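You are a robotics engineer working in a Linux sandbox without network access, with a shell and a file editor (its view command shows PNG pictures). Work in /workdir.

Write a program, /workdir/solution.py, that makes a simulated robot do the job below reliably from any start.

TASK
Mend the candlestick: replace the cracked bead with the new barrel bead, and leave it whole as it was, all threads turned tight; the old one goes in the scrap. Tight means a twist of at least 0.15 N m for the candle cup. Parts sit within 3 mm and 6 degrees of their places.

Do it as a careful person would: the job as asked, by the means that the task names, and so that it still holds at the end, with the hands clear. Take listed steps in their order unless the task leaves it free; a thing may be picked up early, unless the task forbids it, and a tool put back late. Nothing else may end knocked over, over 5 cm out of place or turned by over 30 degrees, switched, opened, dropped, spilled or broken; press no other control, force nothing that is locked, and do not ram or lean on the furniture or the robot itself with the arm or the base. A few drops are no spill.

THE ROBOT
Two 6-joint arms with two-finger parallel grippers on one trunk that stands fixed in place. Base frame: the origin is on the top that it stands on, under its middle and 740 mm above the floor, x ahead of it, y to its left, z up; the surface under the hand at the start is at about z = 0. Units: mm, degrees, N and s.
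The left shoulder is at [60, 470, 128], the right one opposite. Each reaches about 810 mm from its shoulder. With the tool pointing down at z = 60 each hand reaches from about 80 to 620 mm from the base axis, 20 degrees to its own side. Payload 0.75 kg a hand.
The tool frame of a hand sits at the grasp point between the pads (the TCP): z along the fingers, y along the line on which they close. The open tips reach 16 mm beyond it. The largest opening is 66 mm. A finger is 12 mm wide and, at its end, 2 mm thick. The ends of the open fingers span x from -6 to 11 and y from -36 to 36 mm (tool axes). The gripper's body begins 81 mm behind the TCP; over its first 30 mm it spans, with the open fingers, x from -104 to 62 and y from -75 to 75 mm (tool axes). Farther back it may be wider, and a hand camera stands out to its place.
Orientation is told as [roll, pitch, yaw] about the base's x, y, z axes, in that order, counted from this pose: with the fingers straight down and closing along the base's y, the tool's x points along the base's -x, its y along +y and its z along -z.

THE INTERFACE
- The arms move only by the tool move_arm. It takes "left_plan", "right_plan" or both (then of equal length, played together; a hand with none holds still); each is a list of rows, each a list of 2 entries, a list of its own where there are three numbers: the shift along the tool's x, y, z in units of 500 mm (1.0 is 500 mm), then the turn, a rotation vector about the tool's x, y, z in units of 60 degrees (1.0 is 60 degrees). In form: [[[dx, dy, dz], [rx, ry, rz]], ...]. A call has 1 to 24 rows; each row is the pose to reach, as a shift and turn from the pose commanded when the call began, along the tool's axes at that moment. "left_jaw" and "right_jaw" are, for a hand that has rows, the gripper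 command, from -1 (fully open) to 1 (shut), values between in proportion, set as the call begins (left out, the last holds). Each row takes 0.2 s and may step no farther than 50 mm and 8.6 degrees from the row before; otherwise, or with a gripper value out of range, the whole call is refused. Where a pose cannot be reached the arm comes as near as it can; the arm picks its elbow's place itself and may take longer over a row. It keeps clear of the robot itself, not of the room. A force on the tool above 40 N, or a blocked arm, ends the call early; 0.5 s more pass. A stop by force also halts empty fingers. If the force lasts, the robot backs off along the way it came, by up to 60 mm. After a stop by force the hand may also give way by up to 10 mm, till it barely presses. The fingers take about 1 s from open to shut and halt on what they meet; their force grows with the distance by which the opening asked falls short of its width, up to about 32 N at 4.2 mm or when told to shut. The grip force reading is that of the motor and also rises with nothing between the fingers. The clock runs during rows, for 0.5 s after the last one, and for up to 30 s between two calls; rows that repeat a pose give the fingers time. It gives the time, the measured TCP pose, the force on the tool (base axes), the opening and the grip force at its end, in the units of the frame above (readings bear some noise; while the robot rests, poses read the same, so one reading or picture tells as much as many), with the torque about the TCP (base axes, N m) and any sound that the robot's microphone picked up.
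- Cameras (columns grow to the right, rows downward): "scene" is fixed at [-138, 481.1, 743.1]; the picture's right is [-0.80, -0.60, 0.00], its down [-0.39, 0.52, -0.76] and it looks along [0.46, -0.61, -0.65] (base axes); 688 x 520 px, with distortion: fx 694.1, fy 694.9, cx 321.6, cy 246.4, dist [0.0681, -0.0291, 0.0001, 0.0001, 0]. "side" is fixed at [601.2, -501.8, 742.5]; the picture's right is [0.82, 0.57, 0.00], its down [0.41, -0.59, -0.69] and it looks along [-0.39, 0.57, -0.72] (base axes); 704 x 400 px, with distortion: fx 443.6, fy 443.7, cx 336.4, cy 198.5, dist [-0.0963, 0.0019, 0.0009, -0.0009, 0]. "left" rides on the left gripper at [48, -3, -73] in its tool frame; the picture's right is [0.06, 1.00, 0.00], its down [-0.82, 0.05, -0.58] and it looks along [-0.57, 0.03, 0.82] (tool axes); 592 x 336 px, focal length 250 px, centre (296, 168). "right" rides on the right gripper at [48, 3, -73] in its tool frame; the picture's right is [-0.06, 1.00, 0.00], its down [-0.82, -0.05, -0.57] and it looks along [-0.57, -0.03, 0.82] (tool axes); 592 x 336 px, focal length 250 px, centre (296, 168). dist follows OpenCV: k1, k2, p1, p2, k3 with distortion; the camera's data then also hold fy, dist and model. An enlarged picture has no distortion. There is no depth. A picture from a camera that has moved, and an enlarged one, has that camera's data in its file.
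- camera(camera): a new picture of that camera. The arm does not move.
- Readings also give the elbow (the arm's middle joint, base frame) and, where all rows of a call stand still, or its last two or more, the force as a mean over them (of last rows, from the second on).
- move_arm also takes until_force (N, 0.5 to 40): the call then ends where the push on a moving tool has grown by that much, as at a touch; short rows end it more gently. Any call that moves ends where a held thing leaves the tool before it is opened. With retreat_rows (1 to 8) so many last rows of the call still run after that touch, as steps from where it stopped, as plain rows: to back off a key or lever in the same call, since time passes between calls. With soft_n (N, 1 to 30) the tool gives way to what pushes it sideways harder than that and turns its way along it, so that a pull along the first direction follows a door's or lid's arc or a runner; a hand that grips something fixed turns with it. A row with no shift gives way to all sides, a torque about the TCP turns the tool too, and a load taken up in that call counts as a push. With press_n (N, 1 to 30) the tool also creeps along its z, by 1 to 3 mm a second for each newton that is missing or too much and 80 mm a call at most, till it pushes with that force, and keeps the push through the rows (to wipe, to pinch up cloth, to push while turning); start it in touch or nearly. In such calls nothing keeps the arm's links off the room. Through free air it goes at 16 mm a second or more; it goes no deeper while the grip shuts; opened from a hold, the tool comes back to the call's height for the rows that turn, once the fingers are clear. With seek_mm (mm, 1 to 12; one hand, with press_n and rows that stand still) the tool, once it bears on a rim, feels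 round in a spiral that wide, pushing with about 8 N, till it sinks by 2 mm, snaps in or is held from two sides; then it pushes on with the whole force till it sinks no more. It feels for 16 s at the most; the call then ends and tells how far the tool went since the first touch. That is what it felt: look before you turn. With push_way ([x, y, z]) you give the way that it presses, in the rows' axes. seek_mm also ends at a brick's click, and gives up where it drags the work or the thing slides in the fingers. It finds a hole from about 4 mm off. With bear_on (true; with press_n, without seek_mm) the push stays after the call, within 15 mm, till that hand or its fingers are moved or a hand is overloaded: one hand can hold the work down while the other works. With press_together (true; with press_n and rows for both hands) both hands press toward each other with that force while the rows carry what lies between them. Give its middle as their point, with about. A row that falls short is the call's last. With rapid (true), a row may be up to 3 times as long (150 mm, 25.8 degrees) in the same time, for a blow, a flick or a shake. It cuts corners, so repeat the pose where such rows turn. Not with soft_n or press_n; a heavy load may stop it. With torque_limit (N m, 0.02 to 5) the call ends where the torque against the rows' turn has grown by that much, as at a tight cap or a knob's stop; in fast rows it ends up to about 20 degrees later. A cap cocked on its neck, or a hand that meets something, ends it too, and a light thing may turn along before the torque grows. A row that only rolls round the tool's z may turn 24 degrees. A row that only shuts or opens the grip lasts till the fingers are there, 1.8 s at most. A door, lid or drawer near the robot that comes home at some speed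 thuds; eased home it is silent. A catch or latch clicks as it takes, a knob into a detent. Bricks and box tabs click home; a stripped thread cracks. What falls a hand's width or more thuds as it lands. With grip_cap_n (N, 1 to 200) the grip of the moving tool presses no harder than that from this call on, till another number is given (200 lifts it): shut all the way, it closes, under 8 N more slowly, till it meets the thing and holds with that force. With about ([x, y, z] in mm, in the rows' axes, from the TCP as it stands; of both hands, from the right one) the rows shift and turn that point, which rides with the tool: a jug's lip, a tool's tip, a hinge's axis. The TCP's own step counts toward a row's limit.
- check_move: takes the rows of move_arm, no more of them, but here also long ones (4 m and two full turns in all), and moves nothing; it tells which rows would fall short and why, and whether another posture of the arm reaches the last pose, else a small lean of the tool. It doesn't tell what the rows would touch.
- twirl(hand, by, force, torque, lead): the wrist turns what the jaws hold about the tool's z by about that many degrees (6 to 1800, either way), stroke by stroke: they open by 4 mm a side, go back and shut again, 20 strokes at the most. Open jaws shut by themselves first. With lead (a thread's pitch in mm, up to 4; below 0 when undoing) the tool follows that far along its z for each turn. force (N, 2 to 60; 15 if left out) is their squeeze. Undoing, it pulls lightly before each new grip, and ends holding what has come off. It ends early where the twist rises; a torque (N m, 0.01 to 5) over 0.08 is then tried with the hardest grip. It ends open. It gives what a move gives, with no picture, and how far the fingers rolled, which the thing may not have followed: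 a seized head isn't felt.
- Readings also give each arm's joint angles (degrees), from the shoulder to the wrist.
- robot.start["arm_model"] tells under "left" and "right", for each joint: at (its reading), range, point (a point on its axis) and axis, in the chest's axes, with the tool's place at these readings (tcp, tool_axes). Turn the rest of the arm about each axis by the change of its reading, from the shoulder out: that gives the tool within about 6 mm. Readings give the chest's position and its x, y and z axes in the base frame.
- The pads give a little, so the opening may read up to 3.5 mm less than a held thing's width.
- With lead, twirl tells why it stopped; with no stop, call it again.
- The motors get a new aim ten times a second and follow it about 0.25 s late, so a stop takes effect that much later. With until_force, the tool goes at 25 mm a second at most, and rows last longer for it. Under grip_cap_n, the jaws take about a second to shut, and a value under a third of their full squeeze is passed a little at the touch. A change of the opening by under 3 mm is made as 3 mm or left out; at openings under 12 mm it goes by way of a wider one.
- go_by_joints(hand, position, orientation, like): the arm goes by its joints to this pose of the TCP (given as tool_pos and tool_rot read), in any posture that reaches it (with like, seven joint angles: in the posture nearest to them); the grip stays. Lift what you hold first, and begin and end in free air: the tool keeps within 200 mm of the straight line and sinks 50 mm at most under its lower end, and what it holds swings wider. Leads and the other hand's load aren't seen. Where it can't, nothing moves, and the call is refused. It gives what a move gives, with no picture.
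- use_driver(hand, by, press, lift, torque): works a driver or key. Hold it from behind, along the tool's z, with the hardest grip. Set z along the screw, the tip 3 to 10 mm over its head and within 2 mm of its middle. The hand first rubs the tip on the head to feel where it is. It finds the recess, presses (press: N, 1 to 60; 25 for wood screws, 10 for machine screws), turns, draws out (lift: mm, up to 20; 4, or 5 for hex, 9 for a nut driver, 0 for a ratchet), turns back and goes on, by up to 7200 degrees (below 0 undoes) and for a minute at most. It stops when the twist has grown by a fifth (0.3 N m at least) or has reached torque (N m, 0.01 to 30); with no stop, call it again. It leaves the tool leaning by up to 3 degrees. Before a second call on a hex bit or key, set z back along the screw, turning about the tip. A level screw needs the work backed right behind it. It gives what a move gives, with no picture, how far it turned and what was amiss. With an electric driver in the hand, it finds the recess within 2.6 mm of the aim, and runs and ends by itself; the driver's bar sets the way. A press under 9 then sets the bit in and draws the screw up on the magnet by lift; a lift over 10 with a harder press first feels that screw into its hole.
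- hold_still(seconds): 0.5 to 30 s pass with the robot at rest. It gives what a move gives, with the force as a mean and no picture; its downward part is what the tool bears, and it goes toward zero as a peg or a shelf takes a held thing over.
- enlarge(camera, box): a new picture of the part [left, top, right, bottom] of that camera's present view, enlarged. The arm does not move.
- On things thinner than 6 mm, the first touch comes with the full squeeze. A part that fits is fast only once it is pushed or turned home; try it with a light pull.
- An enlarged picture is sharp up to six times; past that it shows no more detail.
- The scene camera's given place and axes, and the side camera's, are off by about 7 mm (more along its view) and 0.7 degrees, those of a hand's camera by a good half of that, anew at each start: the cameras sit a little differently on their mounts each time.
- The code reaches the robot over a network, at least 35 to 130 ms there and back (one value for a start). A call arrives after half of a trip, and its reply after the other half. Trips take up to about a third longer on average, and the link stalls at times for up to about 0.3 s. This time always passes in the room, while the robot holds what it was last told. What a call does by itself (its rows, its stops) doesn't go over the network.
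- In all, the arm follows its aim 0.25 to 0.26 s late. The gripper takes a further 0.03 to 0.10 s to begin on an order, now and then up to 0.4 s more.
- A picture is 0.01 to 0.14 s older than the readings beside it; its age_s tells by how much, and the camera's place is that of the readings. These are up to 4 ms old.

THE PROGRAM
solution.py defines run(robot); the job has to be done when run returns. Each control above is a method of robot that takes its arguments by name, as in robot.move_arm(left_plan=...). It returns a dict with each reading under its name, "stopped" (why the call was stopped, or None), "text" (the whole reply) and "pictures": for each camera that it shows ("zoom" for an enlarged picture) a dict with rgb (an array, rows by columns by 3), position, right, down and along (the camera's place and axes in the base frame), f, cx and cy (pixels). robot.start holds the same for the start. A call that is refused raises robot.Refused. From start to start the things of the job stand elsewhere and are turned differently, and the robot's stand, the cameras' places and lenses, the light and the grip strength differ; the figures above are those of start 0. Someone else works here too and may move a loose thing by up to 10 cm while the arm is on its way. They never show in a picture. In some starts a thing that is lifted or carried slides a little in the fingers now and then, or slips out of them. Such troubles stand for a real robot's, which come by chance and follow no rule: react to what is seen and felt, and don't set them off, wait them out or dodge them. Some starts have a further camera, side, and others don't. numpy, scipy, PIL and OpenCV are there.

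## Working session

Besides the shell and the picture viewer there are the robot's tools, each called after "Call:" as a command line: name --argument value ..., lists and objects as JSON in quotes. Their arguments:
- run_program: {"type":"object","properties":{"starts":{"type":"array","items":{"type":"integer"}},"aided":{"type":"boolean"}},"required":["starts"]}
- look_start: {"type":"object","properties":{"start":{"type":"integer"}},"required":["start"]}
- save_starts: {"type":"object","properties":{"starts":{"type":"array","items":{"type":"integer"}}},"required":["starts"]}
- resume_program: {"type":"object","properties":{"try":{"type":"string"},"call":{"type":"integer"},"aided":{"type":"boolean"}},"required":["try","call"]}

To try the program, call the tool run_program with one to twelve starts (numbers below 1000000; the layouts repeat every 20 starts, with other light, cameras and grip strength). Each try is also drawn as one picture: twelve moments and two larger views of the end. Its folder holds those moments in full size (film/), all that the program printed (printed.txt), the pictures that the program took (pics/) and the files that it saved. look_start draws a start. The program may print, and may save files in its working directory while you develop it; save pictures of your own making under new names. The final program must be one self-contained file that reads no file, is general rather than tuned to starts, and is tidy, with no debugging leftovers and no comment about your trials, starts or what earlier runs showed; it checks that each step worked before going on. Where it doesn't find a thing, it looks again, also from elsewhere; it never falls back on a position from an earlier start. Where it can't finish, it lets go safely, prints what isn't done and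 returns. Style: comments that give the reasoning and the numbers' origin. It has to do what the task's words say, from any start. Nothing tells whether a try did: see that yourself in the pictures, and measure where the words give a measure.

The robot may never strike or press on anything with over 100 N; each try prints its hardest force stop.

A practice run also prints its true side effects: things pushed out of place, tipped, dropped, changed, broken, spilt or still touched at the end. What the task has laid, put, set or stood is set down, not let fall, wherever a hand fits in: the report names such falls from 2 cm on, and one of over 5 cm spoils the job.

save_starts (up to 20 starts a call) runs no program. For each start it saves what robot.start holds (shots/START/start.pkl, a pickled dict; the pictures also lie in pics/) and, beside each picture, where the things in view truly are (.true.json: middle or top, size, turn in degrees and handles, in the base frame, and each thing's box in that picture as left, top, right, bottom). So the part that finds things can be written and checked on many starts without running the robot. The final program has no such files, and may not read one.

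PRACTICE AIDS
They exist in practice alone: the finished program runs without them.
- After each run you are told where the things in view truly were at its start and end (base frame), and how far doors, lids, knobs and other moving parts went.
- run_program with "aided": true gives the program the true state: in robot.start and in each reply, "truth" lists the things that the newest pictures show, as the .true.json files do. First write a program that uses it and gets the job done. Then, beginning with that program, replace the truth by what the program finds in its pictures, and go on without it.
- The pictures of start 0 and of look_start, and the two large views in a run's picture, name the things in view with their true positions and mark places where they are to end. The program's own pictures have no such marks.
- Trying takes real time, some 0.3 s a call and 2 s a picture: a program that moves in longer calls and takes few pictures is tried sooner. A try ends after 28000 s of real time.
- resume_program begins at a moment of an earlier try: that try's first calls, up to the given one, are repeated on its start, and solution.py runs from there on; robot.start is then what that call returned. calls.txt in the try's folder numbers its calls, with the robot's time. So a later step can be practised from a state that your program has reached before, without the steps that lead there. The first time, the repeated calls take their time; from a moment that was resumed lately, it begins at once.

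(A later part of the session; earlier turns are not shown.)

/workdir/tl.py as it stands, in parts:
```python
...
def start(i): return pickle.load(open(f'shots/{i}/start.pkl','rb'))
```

View /workdir/v/sc0.png

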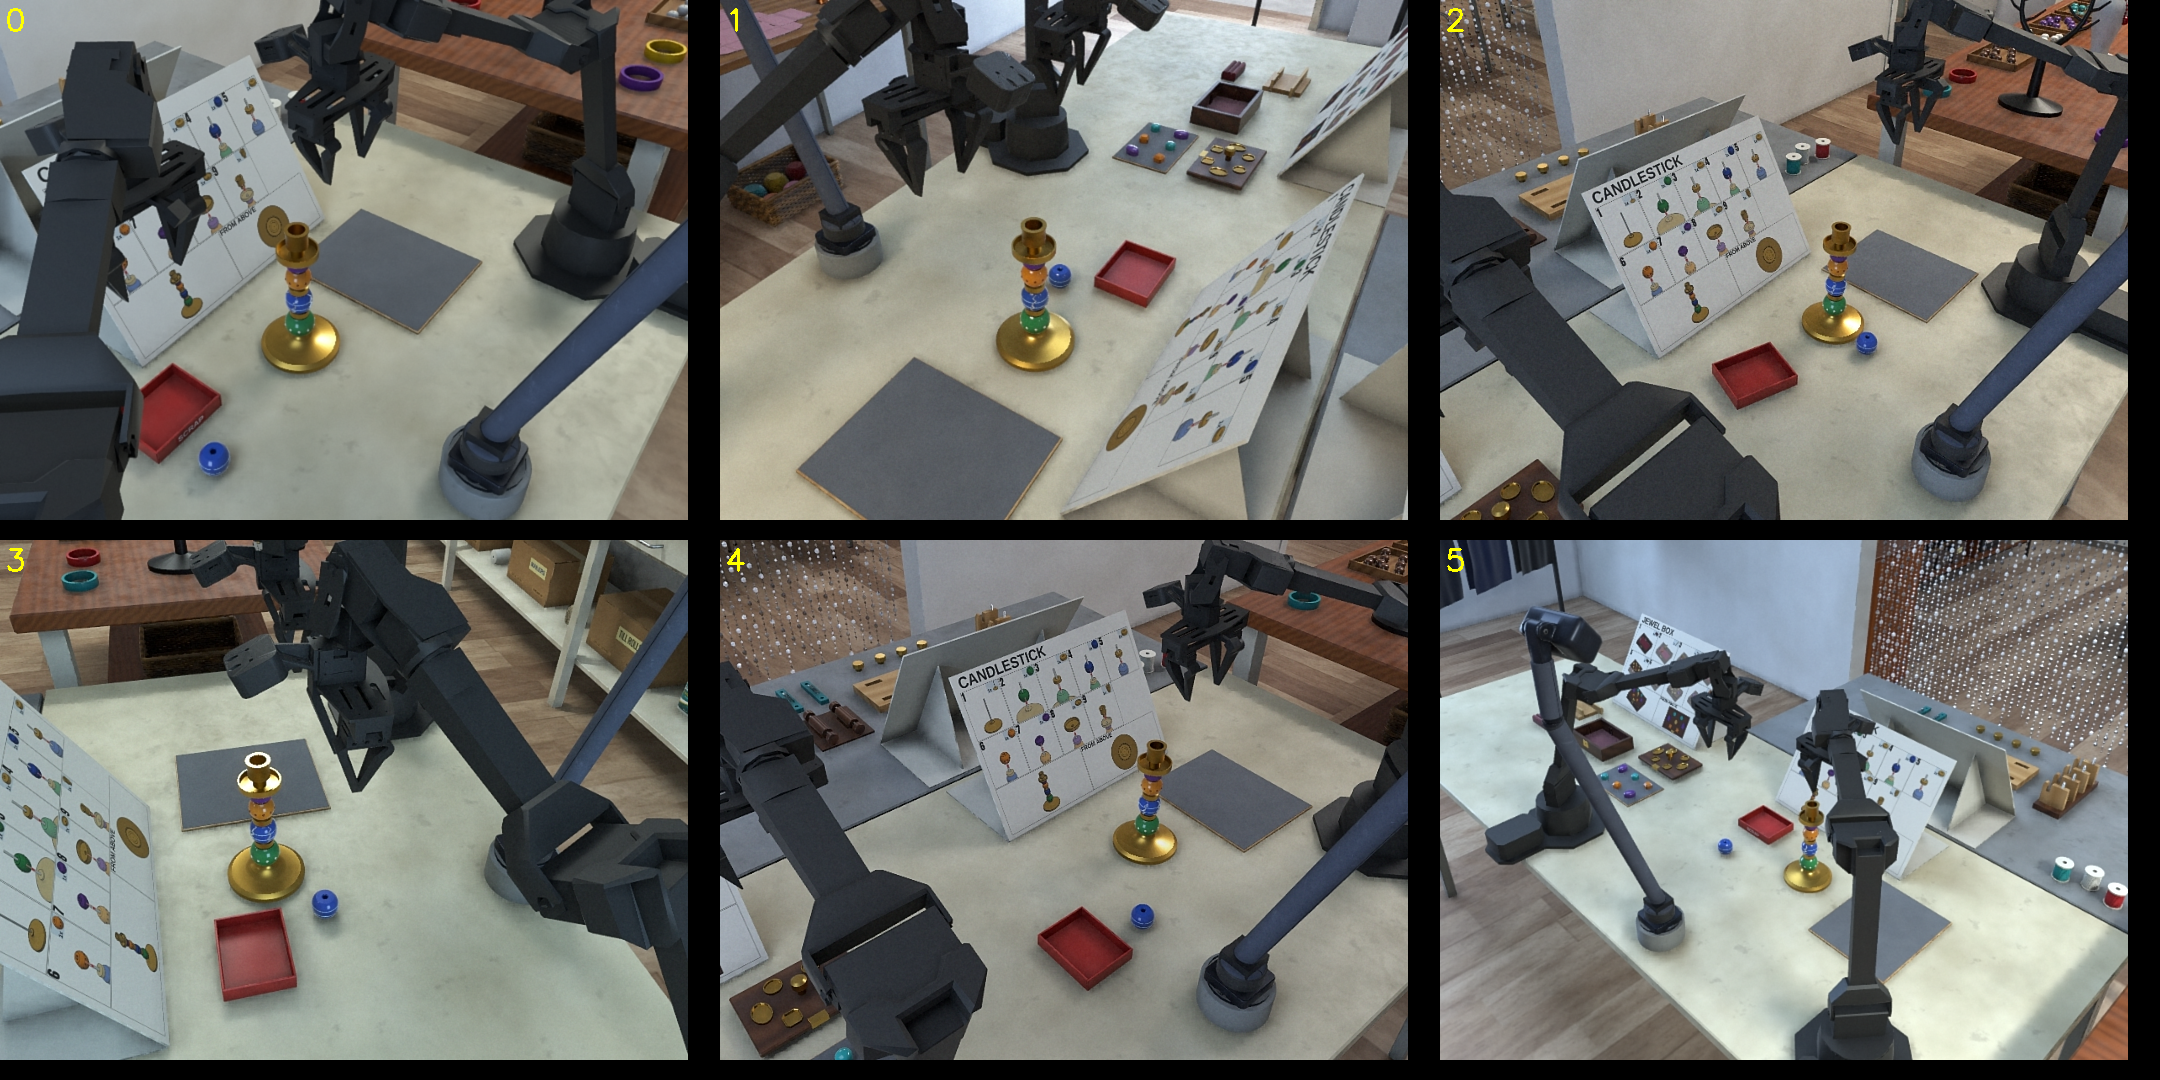

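View /workdir/v/sc1.png

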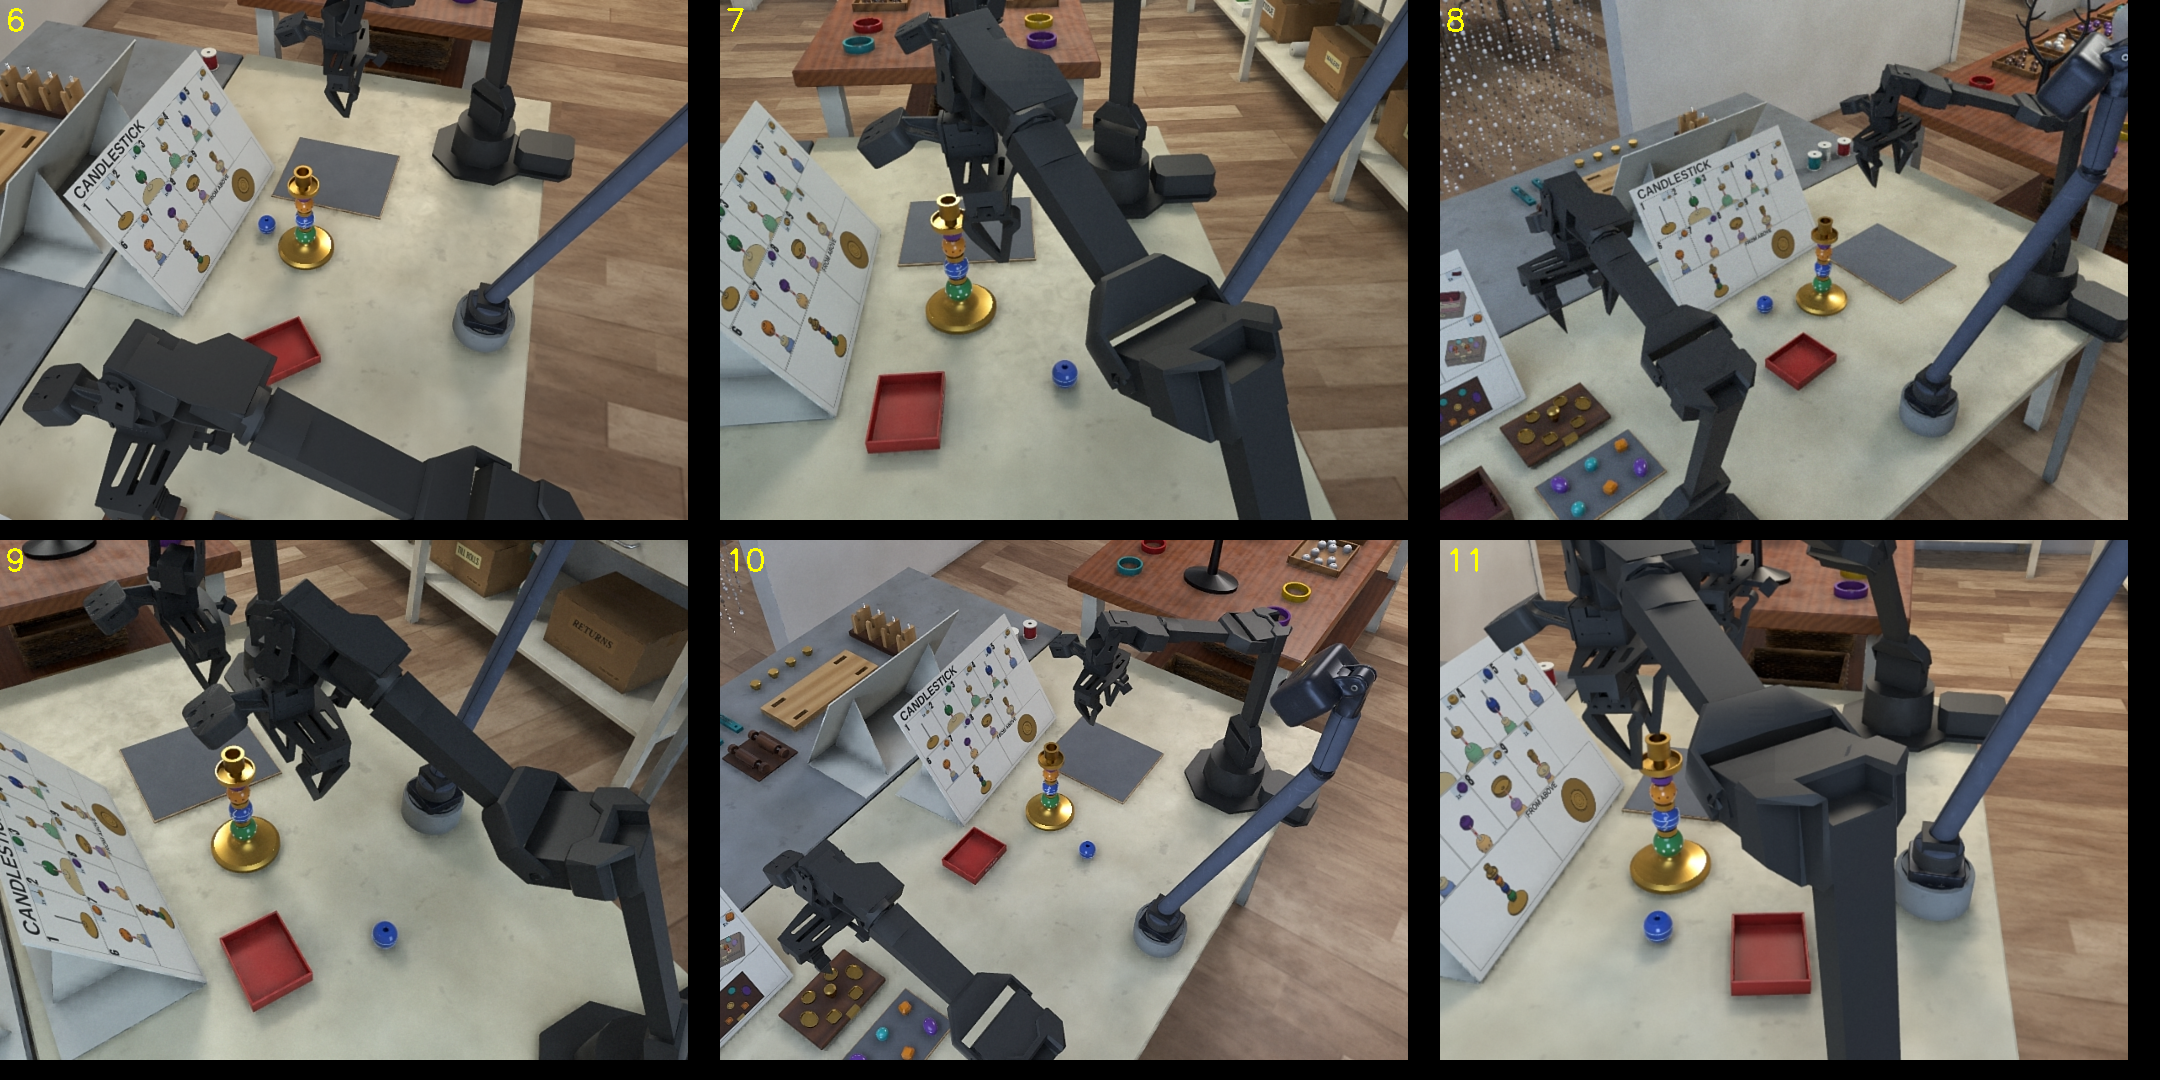

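View /workdir/v/sc2.png

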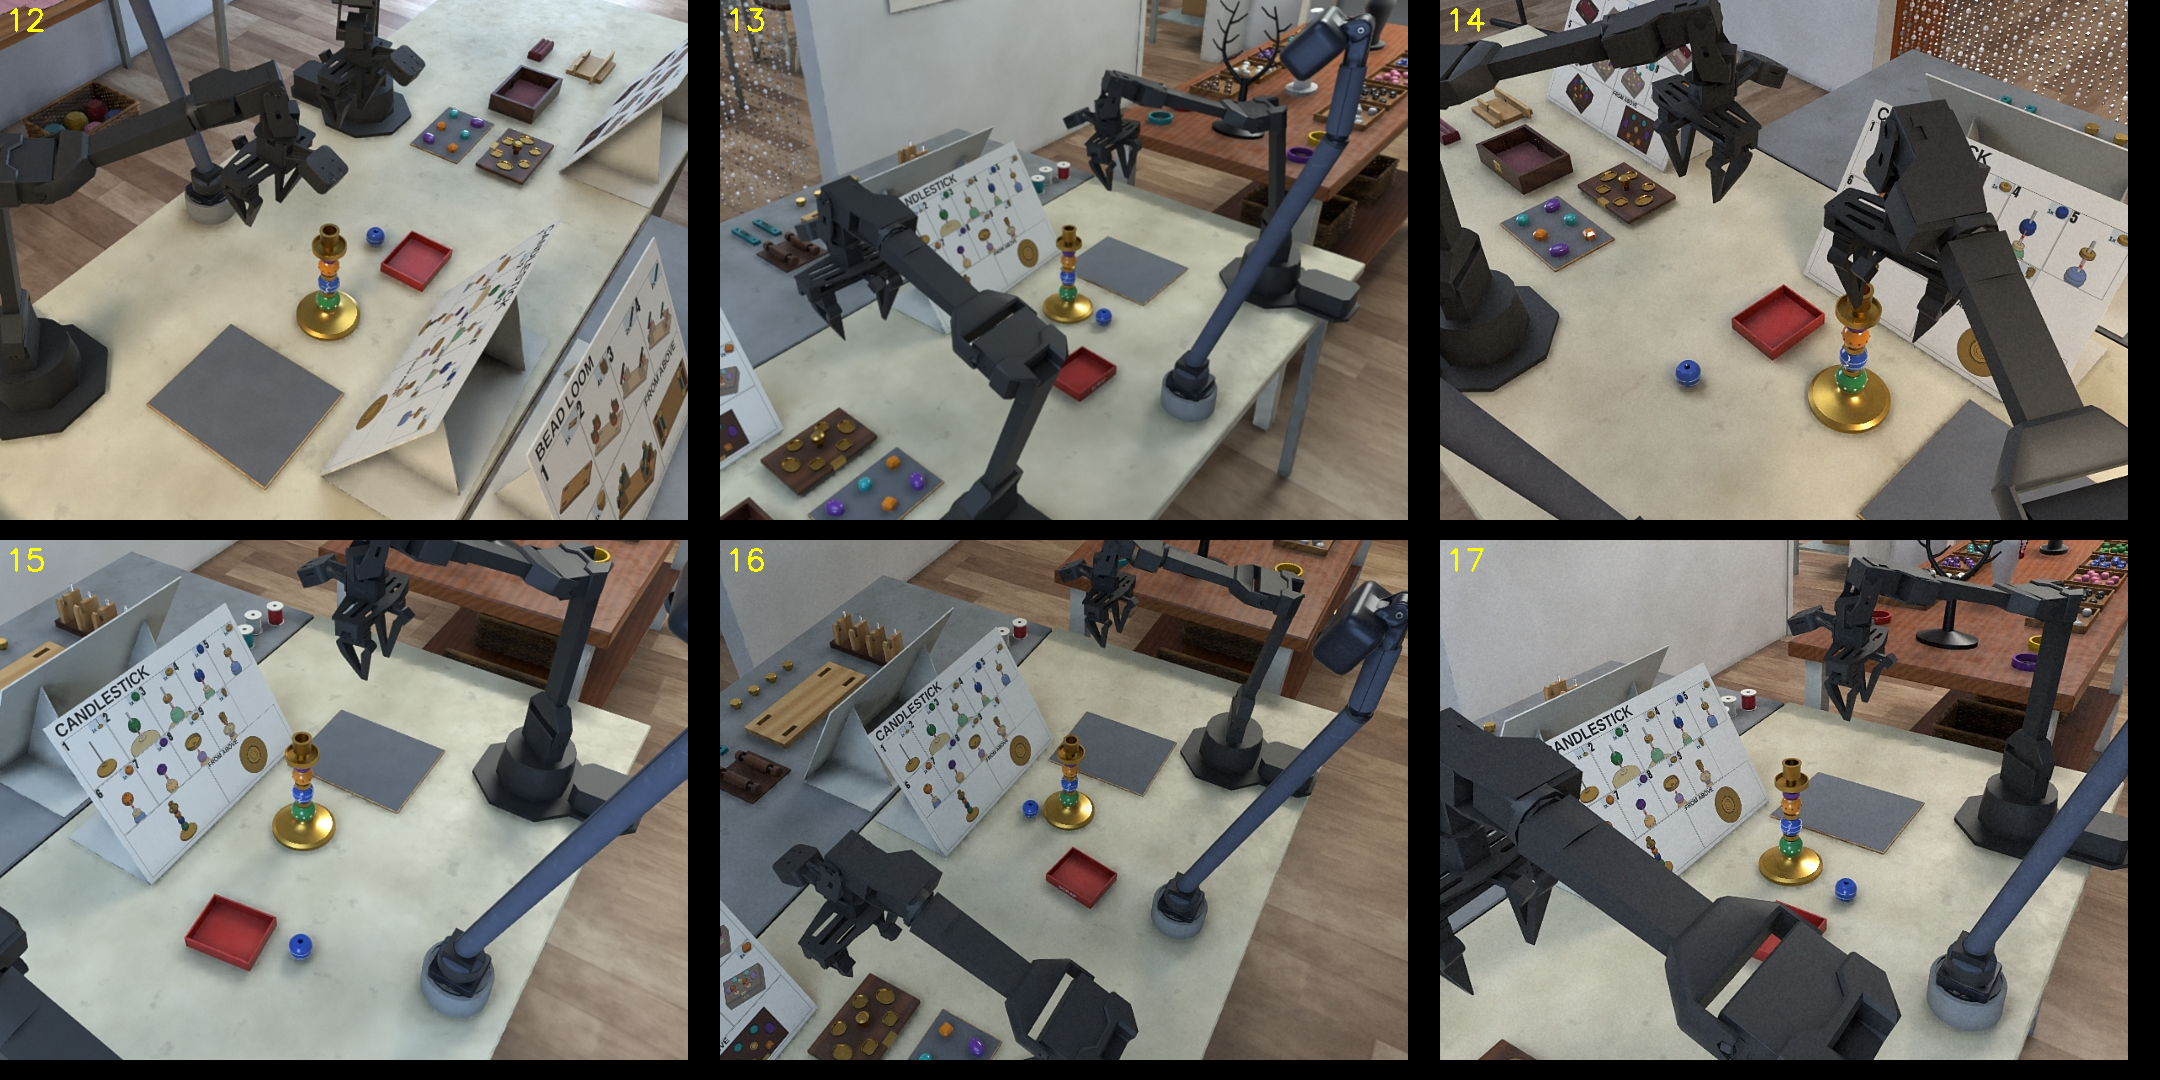

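```bash
cd /workdir; cat > solution.py <<'E'
import numpy as np, time, os, cv2
from scipy.spatial.transform import Rotation as Rot
R0=np.diag([-1.,1,-1])
def rot(rpy): return Rot.from_euler('xyz',rpy,degrees=True).as_matrix()@R0
def proj(p,X):
    d=np.asarray(X,float)-p['position']
    return np.array([p['cx']+p['f']*(d@p['right'])/(d@p['along']),p['cy']+p['f']*(d@p['down'])/(d@p['along'])])
def run(robot):
    print(os.getcwd(), [a for a in dir(robot) if not a.startswith('_')])
    print(robot.start['truth'])
    t=time.time()
    r=robot.move_arm(right_plan=[[[0,0,0],[0,0,0]]])
    print(time.time()-t, r['text'], list(r), list(r['pictures']))
    t=time.time()
    r=robot.enlarge(camera='scene',box=[250,210,350,380]); print(time.time()-t, r['text'], {k:(v.shape if k=='rgb' else v) for k,v in r['pictures']['zoom'].items()})
    r=robot.go_by_joints(hand='left',position=[250,330,250],orientation=[0,0,0]); print(r['text'])
    r=robot.go_by_joints(hand='right',position=[330,-100,330],orientation=[0,-20,0]); print(r['text'])
    r=robot.camera(camera='right'); print(r['text'])
    r=robot.enlarge(camera='right',box=[150,100,450,336]); print(r['text'], {k:(v.shape if k=='rgb' else v) for k,v in r['pictures']['zoom'].items()})
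    r=robot.go_by_joints(hand='left',position=[270,60,150],orientation=[0,-55,-70]); print(r['text'])
    r=robot.camera(camera='left'); p=r['pictures']['left']
    for z in (30,90,140,190):
        u,v=proj(p,[305,-40,z]); print(u,v)
        try: r=robot.enlarge(camera='left',box=[int(u-70),int(v-50),int(u+70),int(v+50)]); print({k:(v.shape if k=='rgb' else v) for k,v in r['pictures']['zoom'].items()})
        except robot.Refused as e: print(e)
E
```

```text
(no output)
```

Call:
run_program --starts '[0]' --aided true

```text
start 0: the program ran to its end; ended at 7 s after 12 calls; force stops 0; side effects: none; picture: runs/002_start0/film.png
truly, at the start (base frame, mm): green ball bead middle [305.0, -40.0, 46.0], turned -90.0 degrees; brass spacer middle [305.0, -40.0, 68.0], turned -90.0 degrees; barrel bead middle [264.0, 175.0, 15.0], turned -21.0 degrees; brass spacer middle [305.0, -40.0, 110.0], turned -90.0 degrees; orange ball bead middle [305.0, -40.0, 129.0], turned -90.0 degrees; purple cone bead middle [305.0, -40.0, 153.0], turned -90.0 degrees; drip pan middle [305.0, -40.0, 170.0], turned -90.0 degrees; candle cup middle [305.0, -40.0, 188.0], turned -90.0 degrees; cracked bead middle [305.0, -40.0, 89.0], turned -90.0 degrees; scrap top [365.0, 160.0, 4.0], turned -90.0 degrees; candlestick foot middle [305.0, -40.0, 88.0], turned -90.0 degrees; scrap tray middle [365.0, 160.0, 11.0], turned -90.0 degrees; bead board middle [300.0, -255.0, 3.0], turned -90.0 degrees; leaflet middle [547.0, -82.0, 133.0], turned -89.0 degrees; square stone middle [253.0, 502.0, 13.0], turned -101.0 degrees; oval stone middle [193.0, 502.0, 14.0], turned -112.0 degrees
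truly, at the end (base frame, mm): green ball bead middle [305.0, -40.0, 46.0], turned -90.0 degrees; brass spacer middle [305.0, -40.0, 68.0], turned -90.0 degrees; barrel bead middle [264.0, 175.0, 15.0], turned -21.0 degrees; brass spacer middle [305.0, -40.0, 110.0], turned -90.0 degrees; orange ball bead middle [305.0, -40.0, 129.0], turned -90.0 degrees; purple cone bead middle [305.0, -40.0, 153.0], turned -90.0 degrees; drip pan middle [305.0, -40.0, 170.0], turned -90.0 degrees; candle cup middle [305.0, -40.0, 188.0], turned -90.0 degrees; cracked bead middle [305.0, -40.0, 89.0], turned -90.0 degrees; scrap top [365.0, 160.0, 4.0], turned -90.0 degrees; candlestick foot middle [305.0, -40.0, 88.0], turned -90.0 degrees; scrap tray middle [365.0, 160.0, 11.0], turned -90.0 degrees; leaflet middle [547.0, -82.0, 133.0], turned -89.0 degrees; bead board middle [300.0, -255.0, 3.0], turned -90.0 degrees
 2.8]
left_ft_torque: [0.07, 0.01, 0.09]
left_grip_width: 66.1
left_gripper_force: 0.1
left_joint angles: [36.7, -22.3, 0.0, 108.9, 0.0, 94.5, 36.4]
left_elbow: [13.1, 505.0, 428.0]
right_tool_pos: [332.5, -97.9, 313.4]
right_tool_rot: [-2.0, -18.4, 0.3]
right_contact_force: [0.7, 0.0, -1.0]
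right_ft_torque: [-0.02, 0.11, -0.08]
right_grip_width: 66.1
right_gripper_force: 0.2
right_joint angles: [61.1, 19.0, 0.0, 49.3, -17.5, 103.6, 55.8]
right_elbow: [135.2, -334.9, 392.0]
chest position: [-0.0, -0.1, 127.8]
chest axes: [[1.0, 0.0, 0.0], [0.0, 1.0, 0.0], [0.0, 0.0, 1.0]]
taken
1.42 times; it has an f, cx and cy of its own {'position': array([264.5, -91.5, 367.6]), 'right': array([ 0.0618,  0.998 , -0.0139]), 'down': array([ 0.5885, -0.0252,  0.8081]), 'along': array([ 0.8061, -0.0581, -0.5889]), 'f': 355.6, 'cx': 290.3, 'cy': 96.8, 'age_s': 0.048, 'rgb': (336, 592, 3)}
t: 6.7
left_tool_pos: [272.1, 61.7, 147.4]
left_tool_rot: [-0.2, -54.7, -69.8]
left_contact_force: [0.9, 0.3, 0.3]
left_ft_torque: [-0.03, 0.03, -0.05]
left_grip_width: 66.1
left_gripper_force: 0.1
left_joint angles: [58.5, -1.8, 0.0, 125.6, 77.1, 9.6, -83.6]
left_elbow: [86.2, 427.0, 430.1]
right_tool_pos: [332.6, -97.6, 314.5]
right_tool_rot: [-2.0, -18.8, 0.3]
right_contact_force: [0.9, 2.6, 0.5]
right_ft_torque: [0.0, 0.09, -0.05]
right_grip_width: 66.1
right_gripper_force: 0.1
right_joint angles: [61.2, 19.0, 0.0, 49.3, -17.8, 103.5, 55.7]
right_elbow: [134.2, -335.1, 392.1]
chest position: [-0.0, -0.1, 127.8]
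chest axes: [[1.0, 0.0, 0.0], [0.0, 1.0, 0.0], [0.0, 0.0, 1.0]]
292.7424792668129 15.068578858027365
-34 is not a number from 0 to 336
288.9741700356974 91.26029260720071
{'position': array([239.2, 144. , 151. ]), 'right': array([ 0.9257,  0.3753, -0.0484]), 'down': array([0.0476, 0.0116, 0.9988]), 'along': array([ 0.3754, -0.9268, -0.0072]), 'f': 839.2, 'cx': 322.9, 'cy': 426.7, 'age_s': 0.041, 'rgb': (336, 592, 3)}
285.82170841127447 155.00013956827024
{'position': array([239. , 143.9, 151. ]), 'right': array([ 0.9258,  0.3749, -0.0483]), 'down': array([0.0476, 0.0115, 0.9988]), 'along': array([ 0.375 , -0.927 , -0.0072]), 'f': 839.2, 'cx': 333.0, 'cy': 211.7, 'age_s': 0.047, 'rgb': (336, 592, 3)}
282.65808947776094 218.96557695950503
{'position': array([239. , 143.9, 151. ]), 'right': array([ 0.9258,  0.375 , -0.0483]), 'down': array([0.0476, 0.0114, 0.9988]), 'along': array([ 0.375 , -0.927 , -0.0073]), 'f': 839.2, 'cx': 343.0, 'cy': 0.0, 'age_s': 0.03, 'rgb': (336, 592, 3)}
```

```bash
cd /workdir; ls -R runs | head -70; cat runs/002_start0/calls.txt; cut -c1-260 runs/002_start0/printed.txt | head -60
```

```text
runs:
002_start0

runs/002_start0:
calls.txt
film
film.png
pics
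printed.txt
solution.py

runs/002_start0/film:
00_0s.png
01_0s.png
02_0s.png
03_7s.png
04_7s.png
05_7s.png
06_7s.png
07_7s.png
08_7s.png
09_7s.png
10_7s.png
11_7s.png

runs/002_start0/pics:
000_left.json
000_left.png
000_right.json
000_right.png
000_scene.json
000_scene.png
000_side.json
000_side.png
002_zoom.json
002_zoom.png
005_right.json
005_right.png
006_zoom.json
006_zoom.png
009_left.json
009_left.png
010_zoom.json
010_zoom.png
011_zoom.json
011_zoom.png
012_zoom.json
012_zoom.png
1 0.8 s move_arm
2 1.0 s enlarge
3 2.6 s go_by_joints
4 3.9 s go_by_joints
5 4.0 s camera
6 4.2 s enlarge
7 6.7 s go_by_joints
8 6.8 s camera
9 7.1 s enlarge
10 7.2 s enlarge
11 7.4 s enlarge
/workdir/runs/002_start0 ['Refused', 'start']
[{'name': 'green ball bead', 'centre': [305.0, -40.0, 46.0], 'size': [42.0, 42.0, 32.0], 'yaw': -90.0, 'tilt': 0, 'foot_top_z': [30.0, 62.0]}, {'name': 'brass spacer', 'centre': [305.0, -40.0, 68.0], 'size': [27.0, 27.0, 12.0], 'yaw': -90.0, 'tilt': 0, 'foot_t
0.9359619617462158 t: 0.8
left_tool_pos: [304.1, 181.8, 301.7]
left_tool_rot: [1.0, 0.8, -0.2]
left_contact_force: [-1.8, 1.9, -0.7]
left_mean force: [-1.79, 1.39, -1.74]
left_ft_torque: [-0.03, -0.04, 0.0]
left_grip_width: 66.1
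left_gripper_force: 0.1
left_joint angles: [49.7, 6.6, 0.0, 67.5, 0.1, 107.2, 49.4]
left_elbow: [121.2, 399.0, 418.9]
right_tool_pos: [270.9, -96.9, 301.6]
right_tool_rot: [-1.2, 0.8, 0.3]
right_contact_force: [-3.7, -5.5, -5.6]
right_mean force: [-3.62, -5.74, -4.63]
right_ft_torque: [0.05, -0.06, -0.04]
right_grip_width: 66.1
right_gripper_force: 0.0
right_joint angles: [60.5, 19.0, 0.0, 49.7, 0.1, 112.8, 60.1]
right_elbow: [136.1, -336.0, 391.9]
right joints allow a turn about the tool's z of: [110.0, -230.0]
chest position: [-0.0, -0.1, 127.8]
chest axes: [[1.0, 0.0, 0.0], [0.0, 1.0, 0.0], [0.0, 0.0, 1.0]] ['stopped', 'text', 't', 'left_tool_pos', 'left_tool_rot', 'left_contact_force', 'left_mean force', 'left_ft_torque', 'left_grip_width', 'left_gripper_force', 'left_joint angles', 'left_elbow', 'r
1.6030964851379395 3.04 times; it has an f, cx and cy of its own {'position': array([-138. ,  481.1,  743.1]), 'right': array([-0.7971, -0.6039,  0.    ]), 'down': array([-0.3903,  0.5152, -0.7631]), 'along': array([ 0.4608, -0.6082, -0.6463]), 'f': 2113.4, 'c
t: 2.6
left_tool_pos: [250.5, 328.1, 246.6]
left_tool_rot: [0.6, 0.9, -0.2]
left_contact_force: [2.5, -4.0, 3.6]
left_ft_torque: [0.04, 0.01, 0.12]
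left_grip_width: 66.1
left_gripper_force: 0.1
left_joint angles: [36.7, -22.2, 0.0, 108.7, 0.0, 94.6, 36.4]
left_elbow: [13.1, 505.0, 428.0]
right_tool_pos: [270.9, -96.8, 301.8]
right_tool_rot: [-1.2, 0.7, 0.3]
right_contact_force: [-3.8, -5.7, -4.4]
right_ft_torque: [0.04, 0.0, -0.03]
right_grip_width: 66.1
right_gripper_force: 0.0
right_joint angles: [60.5, 19.0, 0.0, 49.6, 0.1, 112.8, 60.1]
right_elbow: [136.1, -336.0, 391.9]
chest position: [-0.0, -0.1, 127.8]
chest axes: [[1.0, 0.0, 0.0], [0.0, 1.0, 0.0], [0.0, 0.0, 1.0]]
t: 3.9
left_tool_pos: [250.1, 328.4, 246.2]
left_tool_rot: [0.6, 0.9, -0.3]
left_contact_force: [2.9, -4.9, 2.8]
left_ft_torque: [0.07, 0.01, 0.09]
left_grip_width: 66.1
left_gripper_force: 0.1
left_joint angles: [36.7, -22.3, 0.0, 108.9, 0.0, 94.5, 36.4]
left_elbow: [13.1, 505.0, 428.0]
right_tool_pos: [332.5, -97.9, 313.4]
right_tool_rot: [-2.0, -18.4, 0.3]
right_contact_force: [0.7, 0.0, -1.0]
right_ft_torque: [-0.02, 0.11, -0.08]
right_grip_width: 66.1
right_gripper_force: 0.2
right_joint angles: [61.1, 19.0, 0.0, 49.3, -17.5, 103.6, 55.8]
```

```bash
cd /workdir; cat > mont.py <<'E'
import sys,cv2,numpy as np
def mont(files,out,cols=3,w=None,label=True):
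    ims=[cv2.imread(f) if isinstance(f,str) else f for f in files]
    if w: ims=[cv2.resize(i,(w,int(i.shape[0]*w/i.shape[1])),interpolation=cv2.INTER_AREA) for i in ims]
    H=max(i.shape[0] for i in ims);W=max(i.shape[1] for i in ims)
    rows=(len(ims)+cols-1)//cols
    o=np.zeros((rows*H,min(cols,len(ims))*W,3),np.uint8)
    for k,i in enumerate(ims):
        r,c=divmod(k,cols); o[r*H:r*H+i.shape[0],c*W:c*W+i.shape[1]]=i
        if label and isinstance(files[k],str): cv2.putText(o,files[k].split('/')[-1][:-4],(c*W+3,r*H+14),0,0.5,(0,255,255),1)
    cv2.imwrite(out,o)
if __name__=='__main__':
    mont(sys.argv[3:],'v/m.png',int(sys.argv[1]),int(sys.argv[2]) or None)
E
cd runs/002_start0/pics; cd /workdir; python3 mont.py 3 0 runs/002_start0/pics/{002_zoom,006_zoom,009_left,010_zoom,011_zoom,012_zoom}.png
```

```text
(no output)
```

View /workdir/v/m.png

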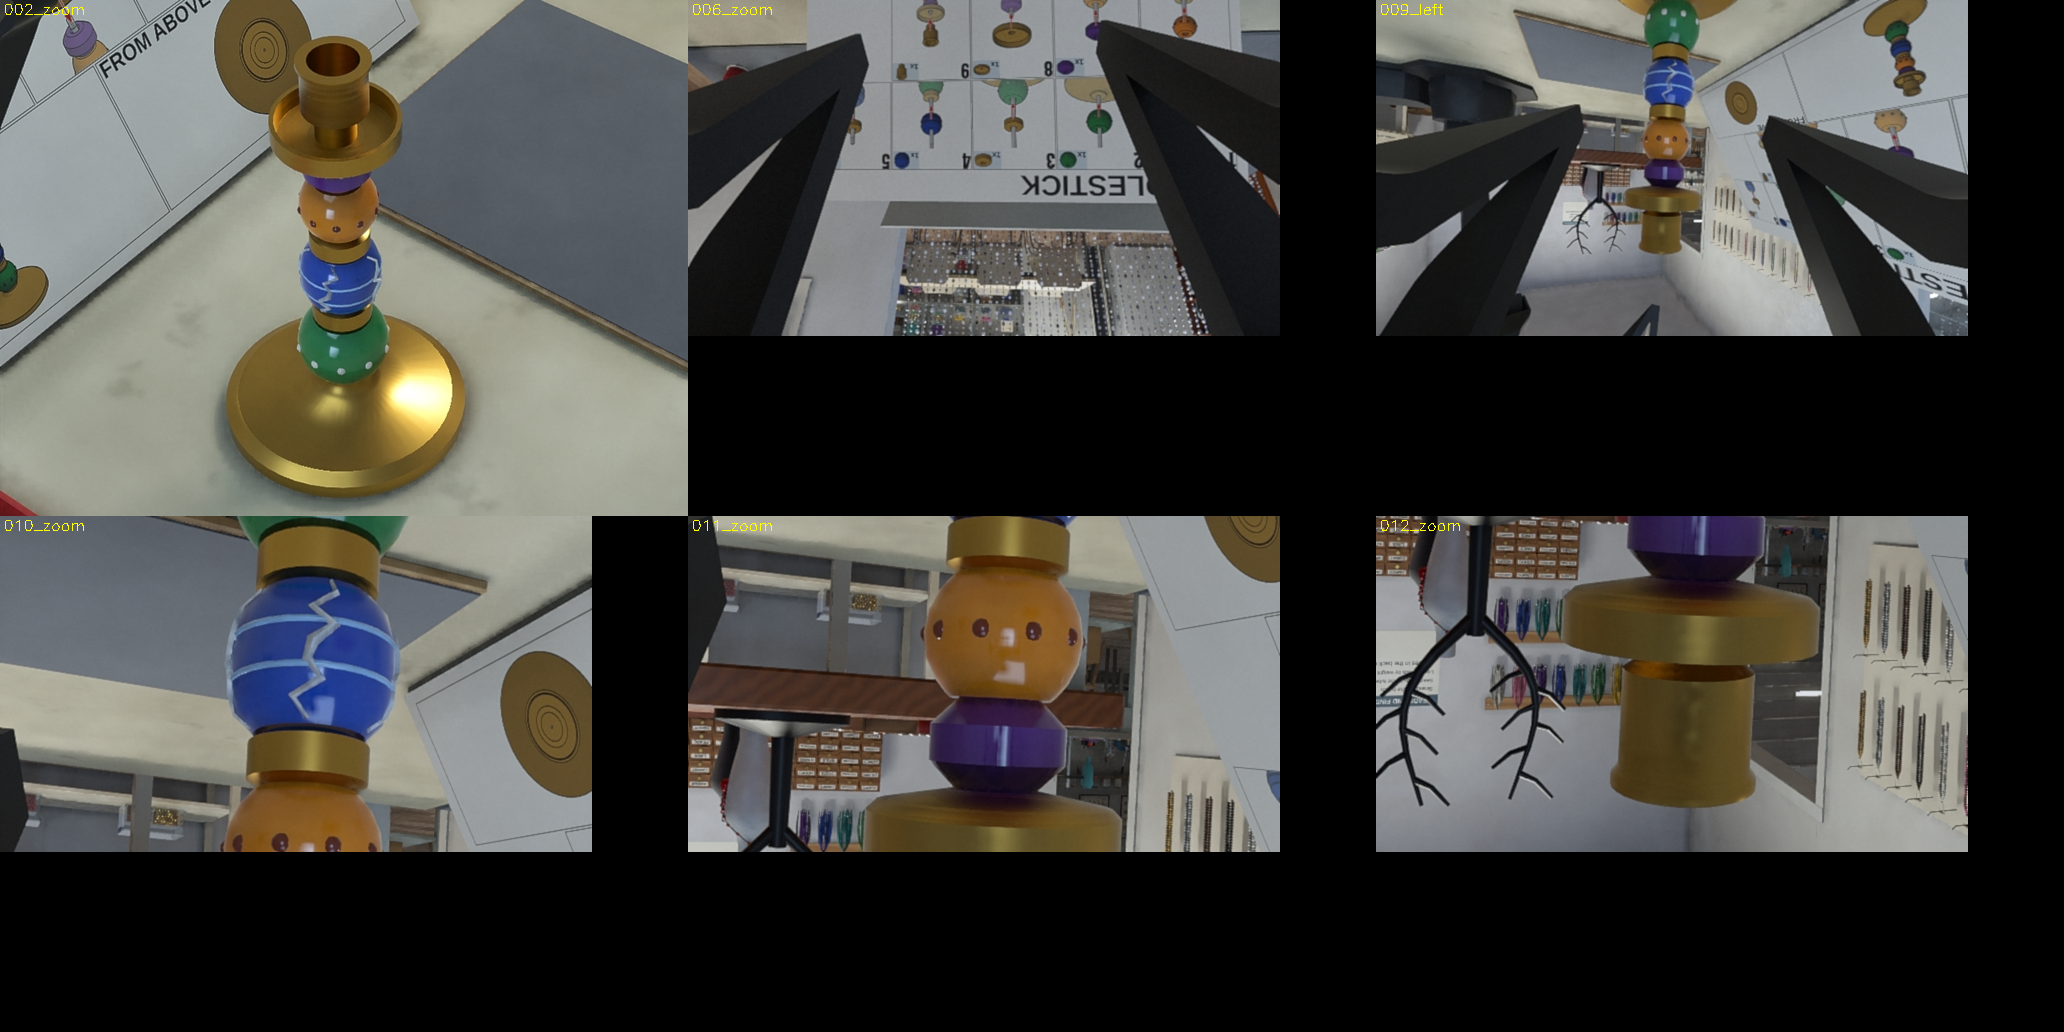

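```bash
cd /workdir; grep -o "'right_tool_pos'.*" runs/002_start0/printed.txt | head -2; cat > lib0.py <<'E'
import numpy as np, time, os, cv2, pickle
from scipy.spatial.transform import Rotation as Rot
np.set_printoptions(precision=2,suppress=True,linewidth=200)
R0=np.diag([-1.,1,-1])
def rot(rpy): return Rot.from_euler('xyz',rpy,degrees=True).as_matrix()@R0
def rpy(R): return Rot.from_matrix(R@R0).as_euler('xyz',degrees=True)
def proj(p,X):
    d=np.asarray(X,float)-p['position']
    return np.array([p['cx']+p['f']*(d@p['right'])/(d@p['along']),p['cy']+p['f']*(d@p['down'])/(d@p['along'])])
def zoom(robot,cam,p,X,w):
    H,W=p['rgb'].shape[:2]; u,v=proj(p,X); h=w*H/W
    l=int(np.clip(u-w/2,0,W-w)); t=int(np.clip(v-h/2,0,H-h))
    return robot.enlarge(camera=cam,box=[l,t,int(l+w),int(t+h)])['pictures']['zoom']
def tr(r,name,k=0):
    l=[t for t in r.get('truth',[]) if t['name']==name]
    return l[k] if len(l)>k else None
class Arm:
    def __init__(s,robot,h):
        s.robot=robot;s.h=h;s.r=robot.start;s.p=np.array(s.r[h+'_tool_pos']);s.R=rot(s.r[h+'_tool_rot'])
    def pos(s): return np.array(s.r[s.h+'_tool_pos'])
    def ori(s): return np.array(s.r[s.h+'_tool_rot'])
    def show(s,tag=''):
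        r=s.r;h=s.h
        print(f"{tag:14s} t{r['t']:.1f} cmd",s.p,rpy(s.R),'got',s.pos(),s.ori(),'F',r[h+'_contact_force'],'T',r[h+'_ft_torque'],'w',r[h+'_grip_width'],r[h+'_gripper_force'],r['stopped'] or '')
    def jump(s,p,o):
        s.r=s.robot.go_by_joints(hand=s.h,position=list(map(float,p)),orientation=list(map(float,o)));s.p=np.array(p,float);s.R=rot(o);return s.r
    def move(s,p=None,o=None,jaw=None,step=30,n=None,hold=0,**kw):
        p=s.p if p is None else np.array(p,float); R=s.R if o is None else rot(o)
        d=s.R.T@(p-s.p); w=Rot.from_matrix(s.R.T@R).as_rotvec(degrees=True)
        n=n or int(max(1,np.ceil(np.linalg.norm(d)/step),np.ceil(np.linalg.norm(w)/8)))
        rows=[[(d*k/n/500).tolist(),(w*k/n/60).tolist()] for k in range(1,n+1)]; rows+=[rows[-1]]*hold
        kw[s.h+'_plan']=rows
        if jaw is not None: kw[s.h+'_jaw']=jaw
        s.r=s.robot.move_arm(**kw); s.p=p;s.R=R; return s.r
E
cat > e.py <<'E'
def run(robot):
    L=Arm(robot,'left');Rr=Arm(robot,'right')
    L.jump([250,330,250],[0,0,0]);L.show()
    Rr.jump([330,-82,300],[0,0,0]);Rr.show()
    p=robot.camera(camera='right')['pictures']['right']
    for y in (-200,-82,40):
        zoom(robot,'right',p,[540,y,170],180)
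    zoom(robot,'right',p,[480,20,60],150)
    Rr.jump([305,-40,260],[0,0,0]);Rr.show()
    Rr.r=robot.hold_still(seconds=1);Rr.show('hold')
    Rr.r=robot.hold_still(seconds=3);Rr.show('hold')
    for ax in range(3):
        for s in (1,1,1,1,1,1,1,1,-1,-1,-1,-1,-1,-1,-1,-1,-1,-1,-1,-1,1,1,1,1):
            d=np.zeros(3);d[ax]=s*1.5
            Rr.move(Rr.p+d,hold=1);Rr.show('ax%d'%ax)
    print(Rr.r['text'],list(Rr.r['pictures']))
E
cat lib0.py e.py > solution.py
```

```text
'right_tool_pos', 'right_tool_rot', 'right_contact_force', 'right_mean force', 'right_ft_torque', 'right_grip_width', 'right_gripper_force', 'right_joint angles', 'right_elbow', "right joints allow a turn about the tool's z of", 'chest position', 'chest axes', 'truth', 'pictures'] []
```

Call:
run_program --starts '[0]'

```text
start 0: the program ran to its end; ended at 86 s after 82 calls; force stops 0; side effects: none; picture: runs/003_start0/film.png
truly, at the start (base frame, mm): green ball bead middle [305.0, -40.0, 46.0], turned -90.0 degrees; brass spacer middle [305.0, -40.0, 68.0], turned -90.0 degrees; barrel bead middle [264.0, 175.0, 15.0], turned -21.0 degrees; brass spacer middle [305.0, -40.0, 110.0], turned -90.0 degrees; orange ball bead middle [305.0, -40.0, 129.0], turned -90.0 degrees; purple cone bead middle [305.0, -40.0, 153.0], turned -90.0 degrees; drip pan middle [305.0, -40.0, 170.0], turned -90.0 degrees; candle cup middle [305.0, -40.0, 188.0], turned -90.0 degrees; cracked bead middle [305.0, -40.0, 89.0], turned -90.0 degrees; scrap top [365.0, 160.0, 4.0], turned -90.0 degrees; candlestick foot middle [305.0, -40.0, 88.0], turned -90.0 degrees; scrap tray middle [365.0, 160.0, 11.0], turned -90.0 degrees; bead board middle [300.0, -255.0, 3.0], turned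 -90.0 degrees; leaflet middle [547.0, -82.0, 133.0], turned -89.0 degrees; square stone middle [253.0, 502.0, 13.0], turned -101.0 degrees; oval stone middle [193.0, 502.0, 14.0], turned -112.0 degrees
truly, at the end (base frame, mm): green ball bead middle [305.0, -40.0, 46.0], turned -90.0 degrees; brass spacer middle [305.0, -40.0, 68.0], turned -90.0 degrees; barrel bead middle [264.0, 175.0, 15.0], turned -21.0 degrees; brass spacer middle [305.0, -40.0, 110.0], turned -90.0 degrees; orange ball bead middle [305.0, -40.0, 129.0], turned -90.0 degrees; purple cone bead middle [305.0, -40.0, 153.0], turned -90.0 degrees; drip pan middle [305.0, -40.0, 170.0], turned -90.0 degrees; candle cup middle [305.0, -40.0, 188.0], turned -90.0 degrees; cracked bead middle [305.0, -40.0, 89.0], turned -90.0 degrees; scrap top [365.0, 160.0, 4.0], turned -90.0 degrees; candlestick foot middle [305.0, -40.0, 88.0], turned -90.0 degrees; square stone middle [253.0, 502.0, 13.0], turned -101.0 degrees; leaflet middle [547.0, -82.0, 133.0], turned -89.0 degrees; oval stone middle [193.0, 502.0, 14.0], turned -112.0 degrees; scrap tray middle [365.0, 160.0, 11.0], turned -90.0 degrees; round stone middle [253.0, 560.0, 14.0], turned -90.0 degrees
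  -40.  264.5] [0. 0. 0.] got [307.1 -37.3 246.3] [-2.   1.1  0. ] F [6.4, 11.4, 5.3] T [-0.08, 0.05, 0.02] w 66.1 0.0 
ax2            t75.1 cmd [305. -40. 263.] [0. 0. 0.] got [307.3 -36.7 244.7] [-2.   1.1  0.1] F [7.6, 12.5, 4.8] T [-0.09, 0.05, 0.06] w 66.1 0.0 
ax2            t76.2 cmd [305.  -40.  261.5] [0. 0. 0.] got [307.5 -36.3 244.2] [-1.9  1.1  0.1] F [6.3, 10.6, 5.6] T [-0.05, 0.04, 0.04] w 66.1 0.0 
ax2            t77.2 cmd [305. -40. 260.] [0. 0. 0.] got [307.5 -37.  241.7] [-2.   1.1  0.1] F [7.1, 11.7, 5.1] T [-0.04, 0.03, 0.03] w 66.1 0.1 
ax2            t78.3 cmd [305.  -40.  258.5] [0. 0. 0.] got [307.3 -36.9 240.4] [-2.   1.1  0.1] F [7.2, 11.7, 4.4] T [-0.05, 0.01, 0.04] w 66.1 0.1 
ax2            t79.3 cmd [305. -40. 257.] [0. 0. 0.] got [307.2 -36.8 239. ] [-2.   1.1  0.1] F [6.5, 11.5, 4.6] T [-0.04, 0.03, 0.02] w 66.1 0.1 
ax2            t80.3 cmd [305.  -40.  255.5] [0. 0. 0.] got [307.  -36.5 237.7] [-2.   1.1  0.1] F [6.5, 11.8, 5.1] T [-0.05, 0.02, 0.0] w 66.1 0.1 
ax2            t81.4 cmd [305. -40. 254.] [0. 0. 0.] got [306.9 -37.1 235.6] [-2.   1.1  0.1] F [7.5, 10.9, 4.9] T [-0.06, 0.05, 0.03] w 66.1 0.0 
ax2            t82.4 cmd [305.  -40.  255.5] [0. 0. 0.] got [306.7 -37.5 235.7] [-2.   1.1  0.1] F [3.6, 6.7, 1.3] T [0.06, -0.05, 0.0] w 66.1 0.0 
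ax2            t83.5 cmd [305. -40. 257.] [0. 0. 0.] got [306.  -38.4 241. ] [-1.9  1.1  0.1] F [-2.7, -3.3, -4.0] T [0.05, 0.0, 0.02] w 66.1 0.1 
ax2            t84.5 cmd [305.  -40.  258.5] [0. 0. 0.] got [305.8 -39.  244.4] [-1.7  0.9  0.1] F [-2.8, -5.5, -4.4] T [0.09, -0.04, 0.02] w 66.1 0.1 
ax2            t85.6 cmd [305. -40. 260.] [0. 0. 0.] got [305.4 -39.5 251.9] [-1.2  0.7  0.1] F [-2.9, -5.5, -2.5] T [0.0, 0.0, 0.01] w 66.1 0.1 
t: 85.6
left_tool_pos: [249.3, 330.4, 245.8]
left_tool_rot: [0.6, 0.9, -0.2]
left_contact_force: [0.1, -1.0, -0.2]
left_ft_torque: [0.03, 0.02, 0.05]
left_grip_width: 66.1
left_gripper_force: 0.0
left_joint angles: [36.4, -22.6, 0.0, 109.3, 0.1, 94.5, 36.1]
left_elbow: [10.9, 505.8, 427.9]
right_tool_pos: [305.4, -39.5, 251.9]
right_tool_rot: [-1.2, 0.7, 0.1]
right_contact_force: [-2.9, -5.5, -2.5]
right_ft_torque: [0.0, 0.0, 0.01]
right_grip_width: 66.1
right_gripper_force: 0.1
right_joint angles: [60.3, 35.6, 0.0, 32.1, 0.0, 113.7, 60.2]
right_elbow: [170.1, -276.0, 336.9]
right joints allow a turn about the tool's z of: [110.0, -230.0]
chest position: [-0.0, -0.1, 127.8]
chest axes: [[1.0, 0.0, 0.0], [0.0, 1.0, 0.0], [0.0, 0.0, 1.0]] []
```

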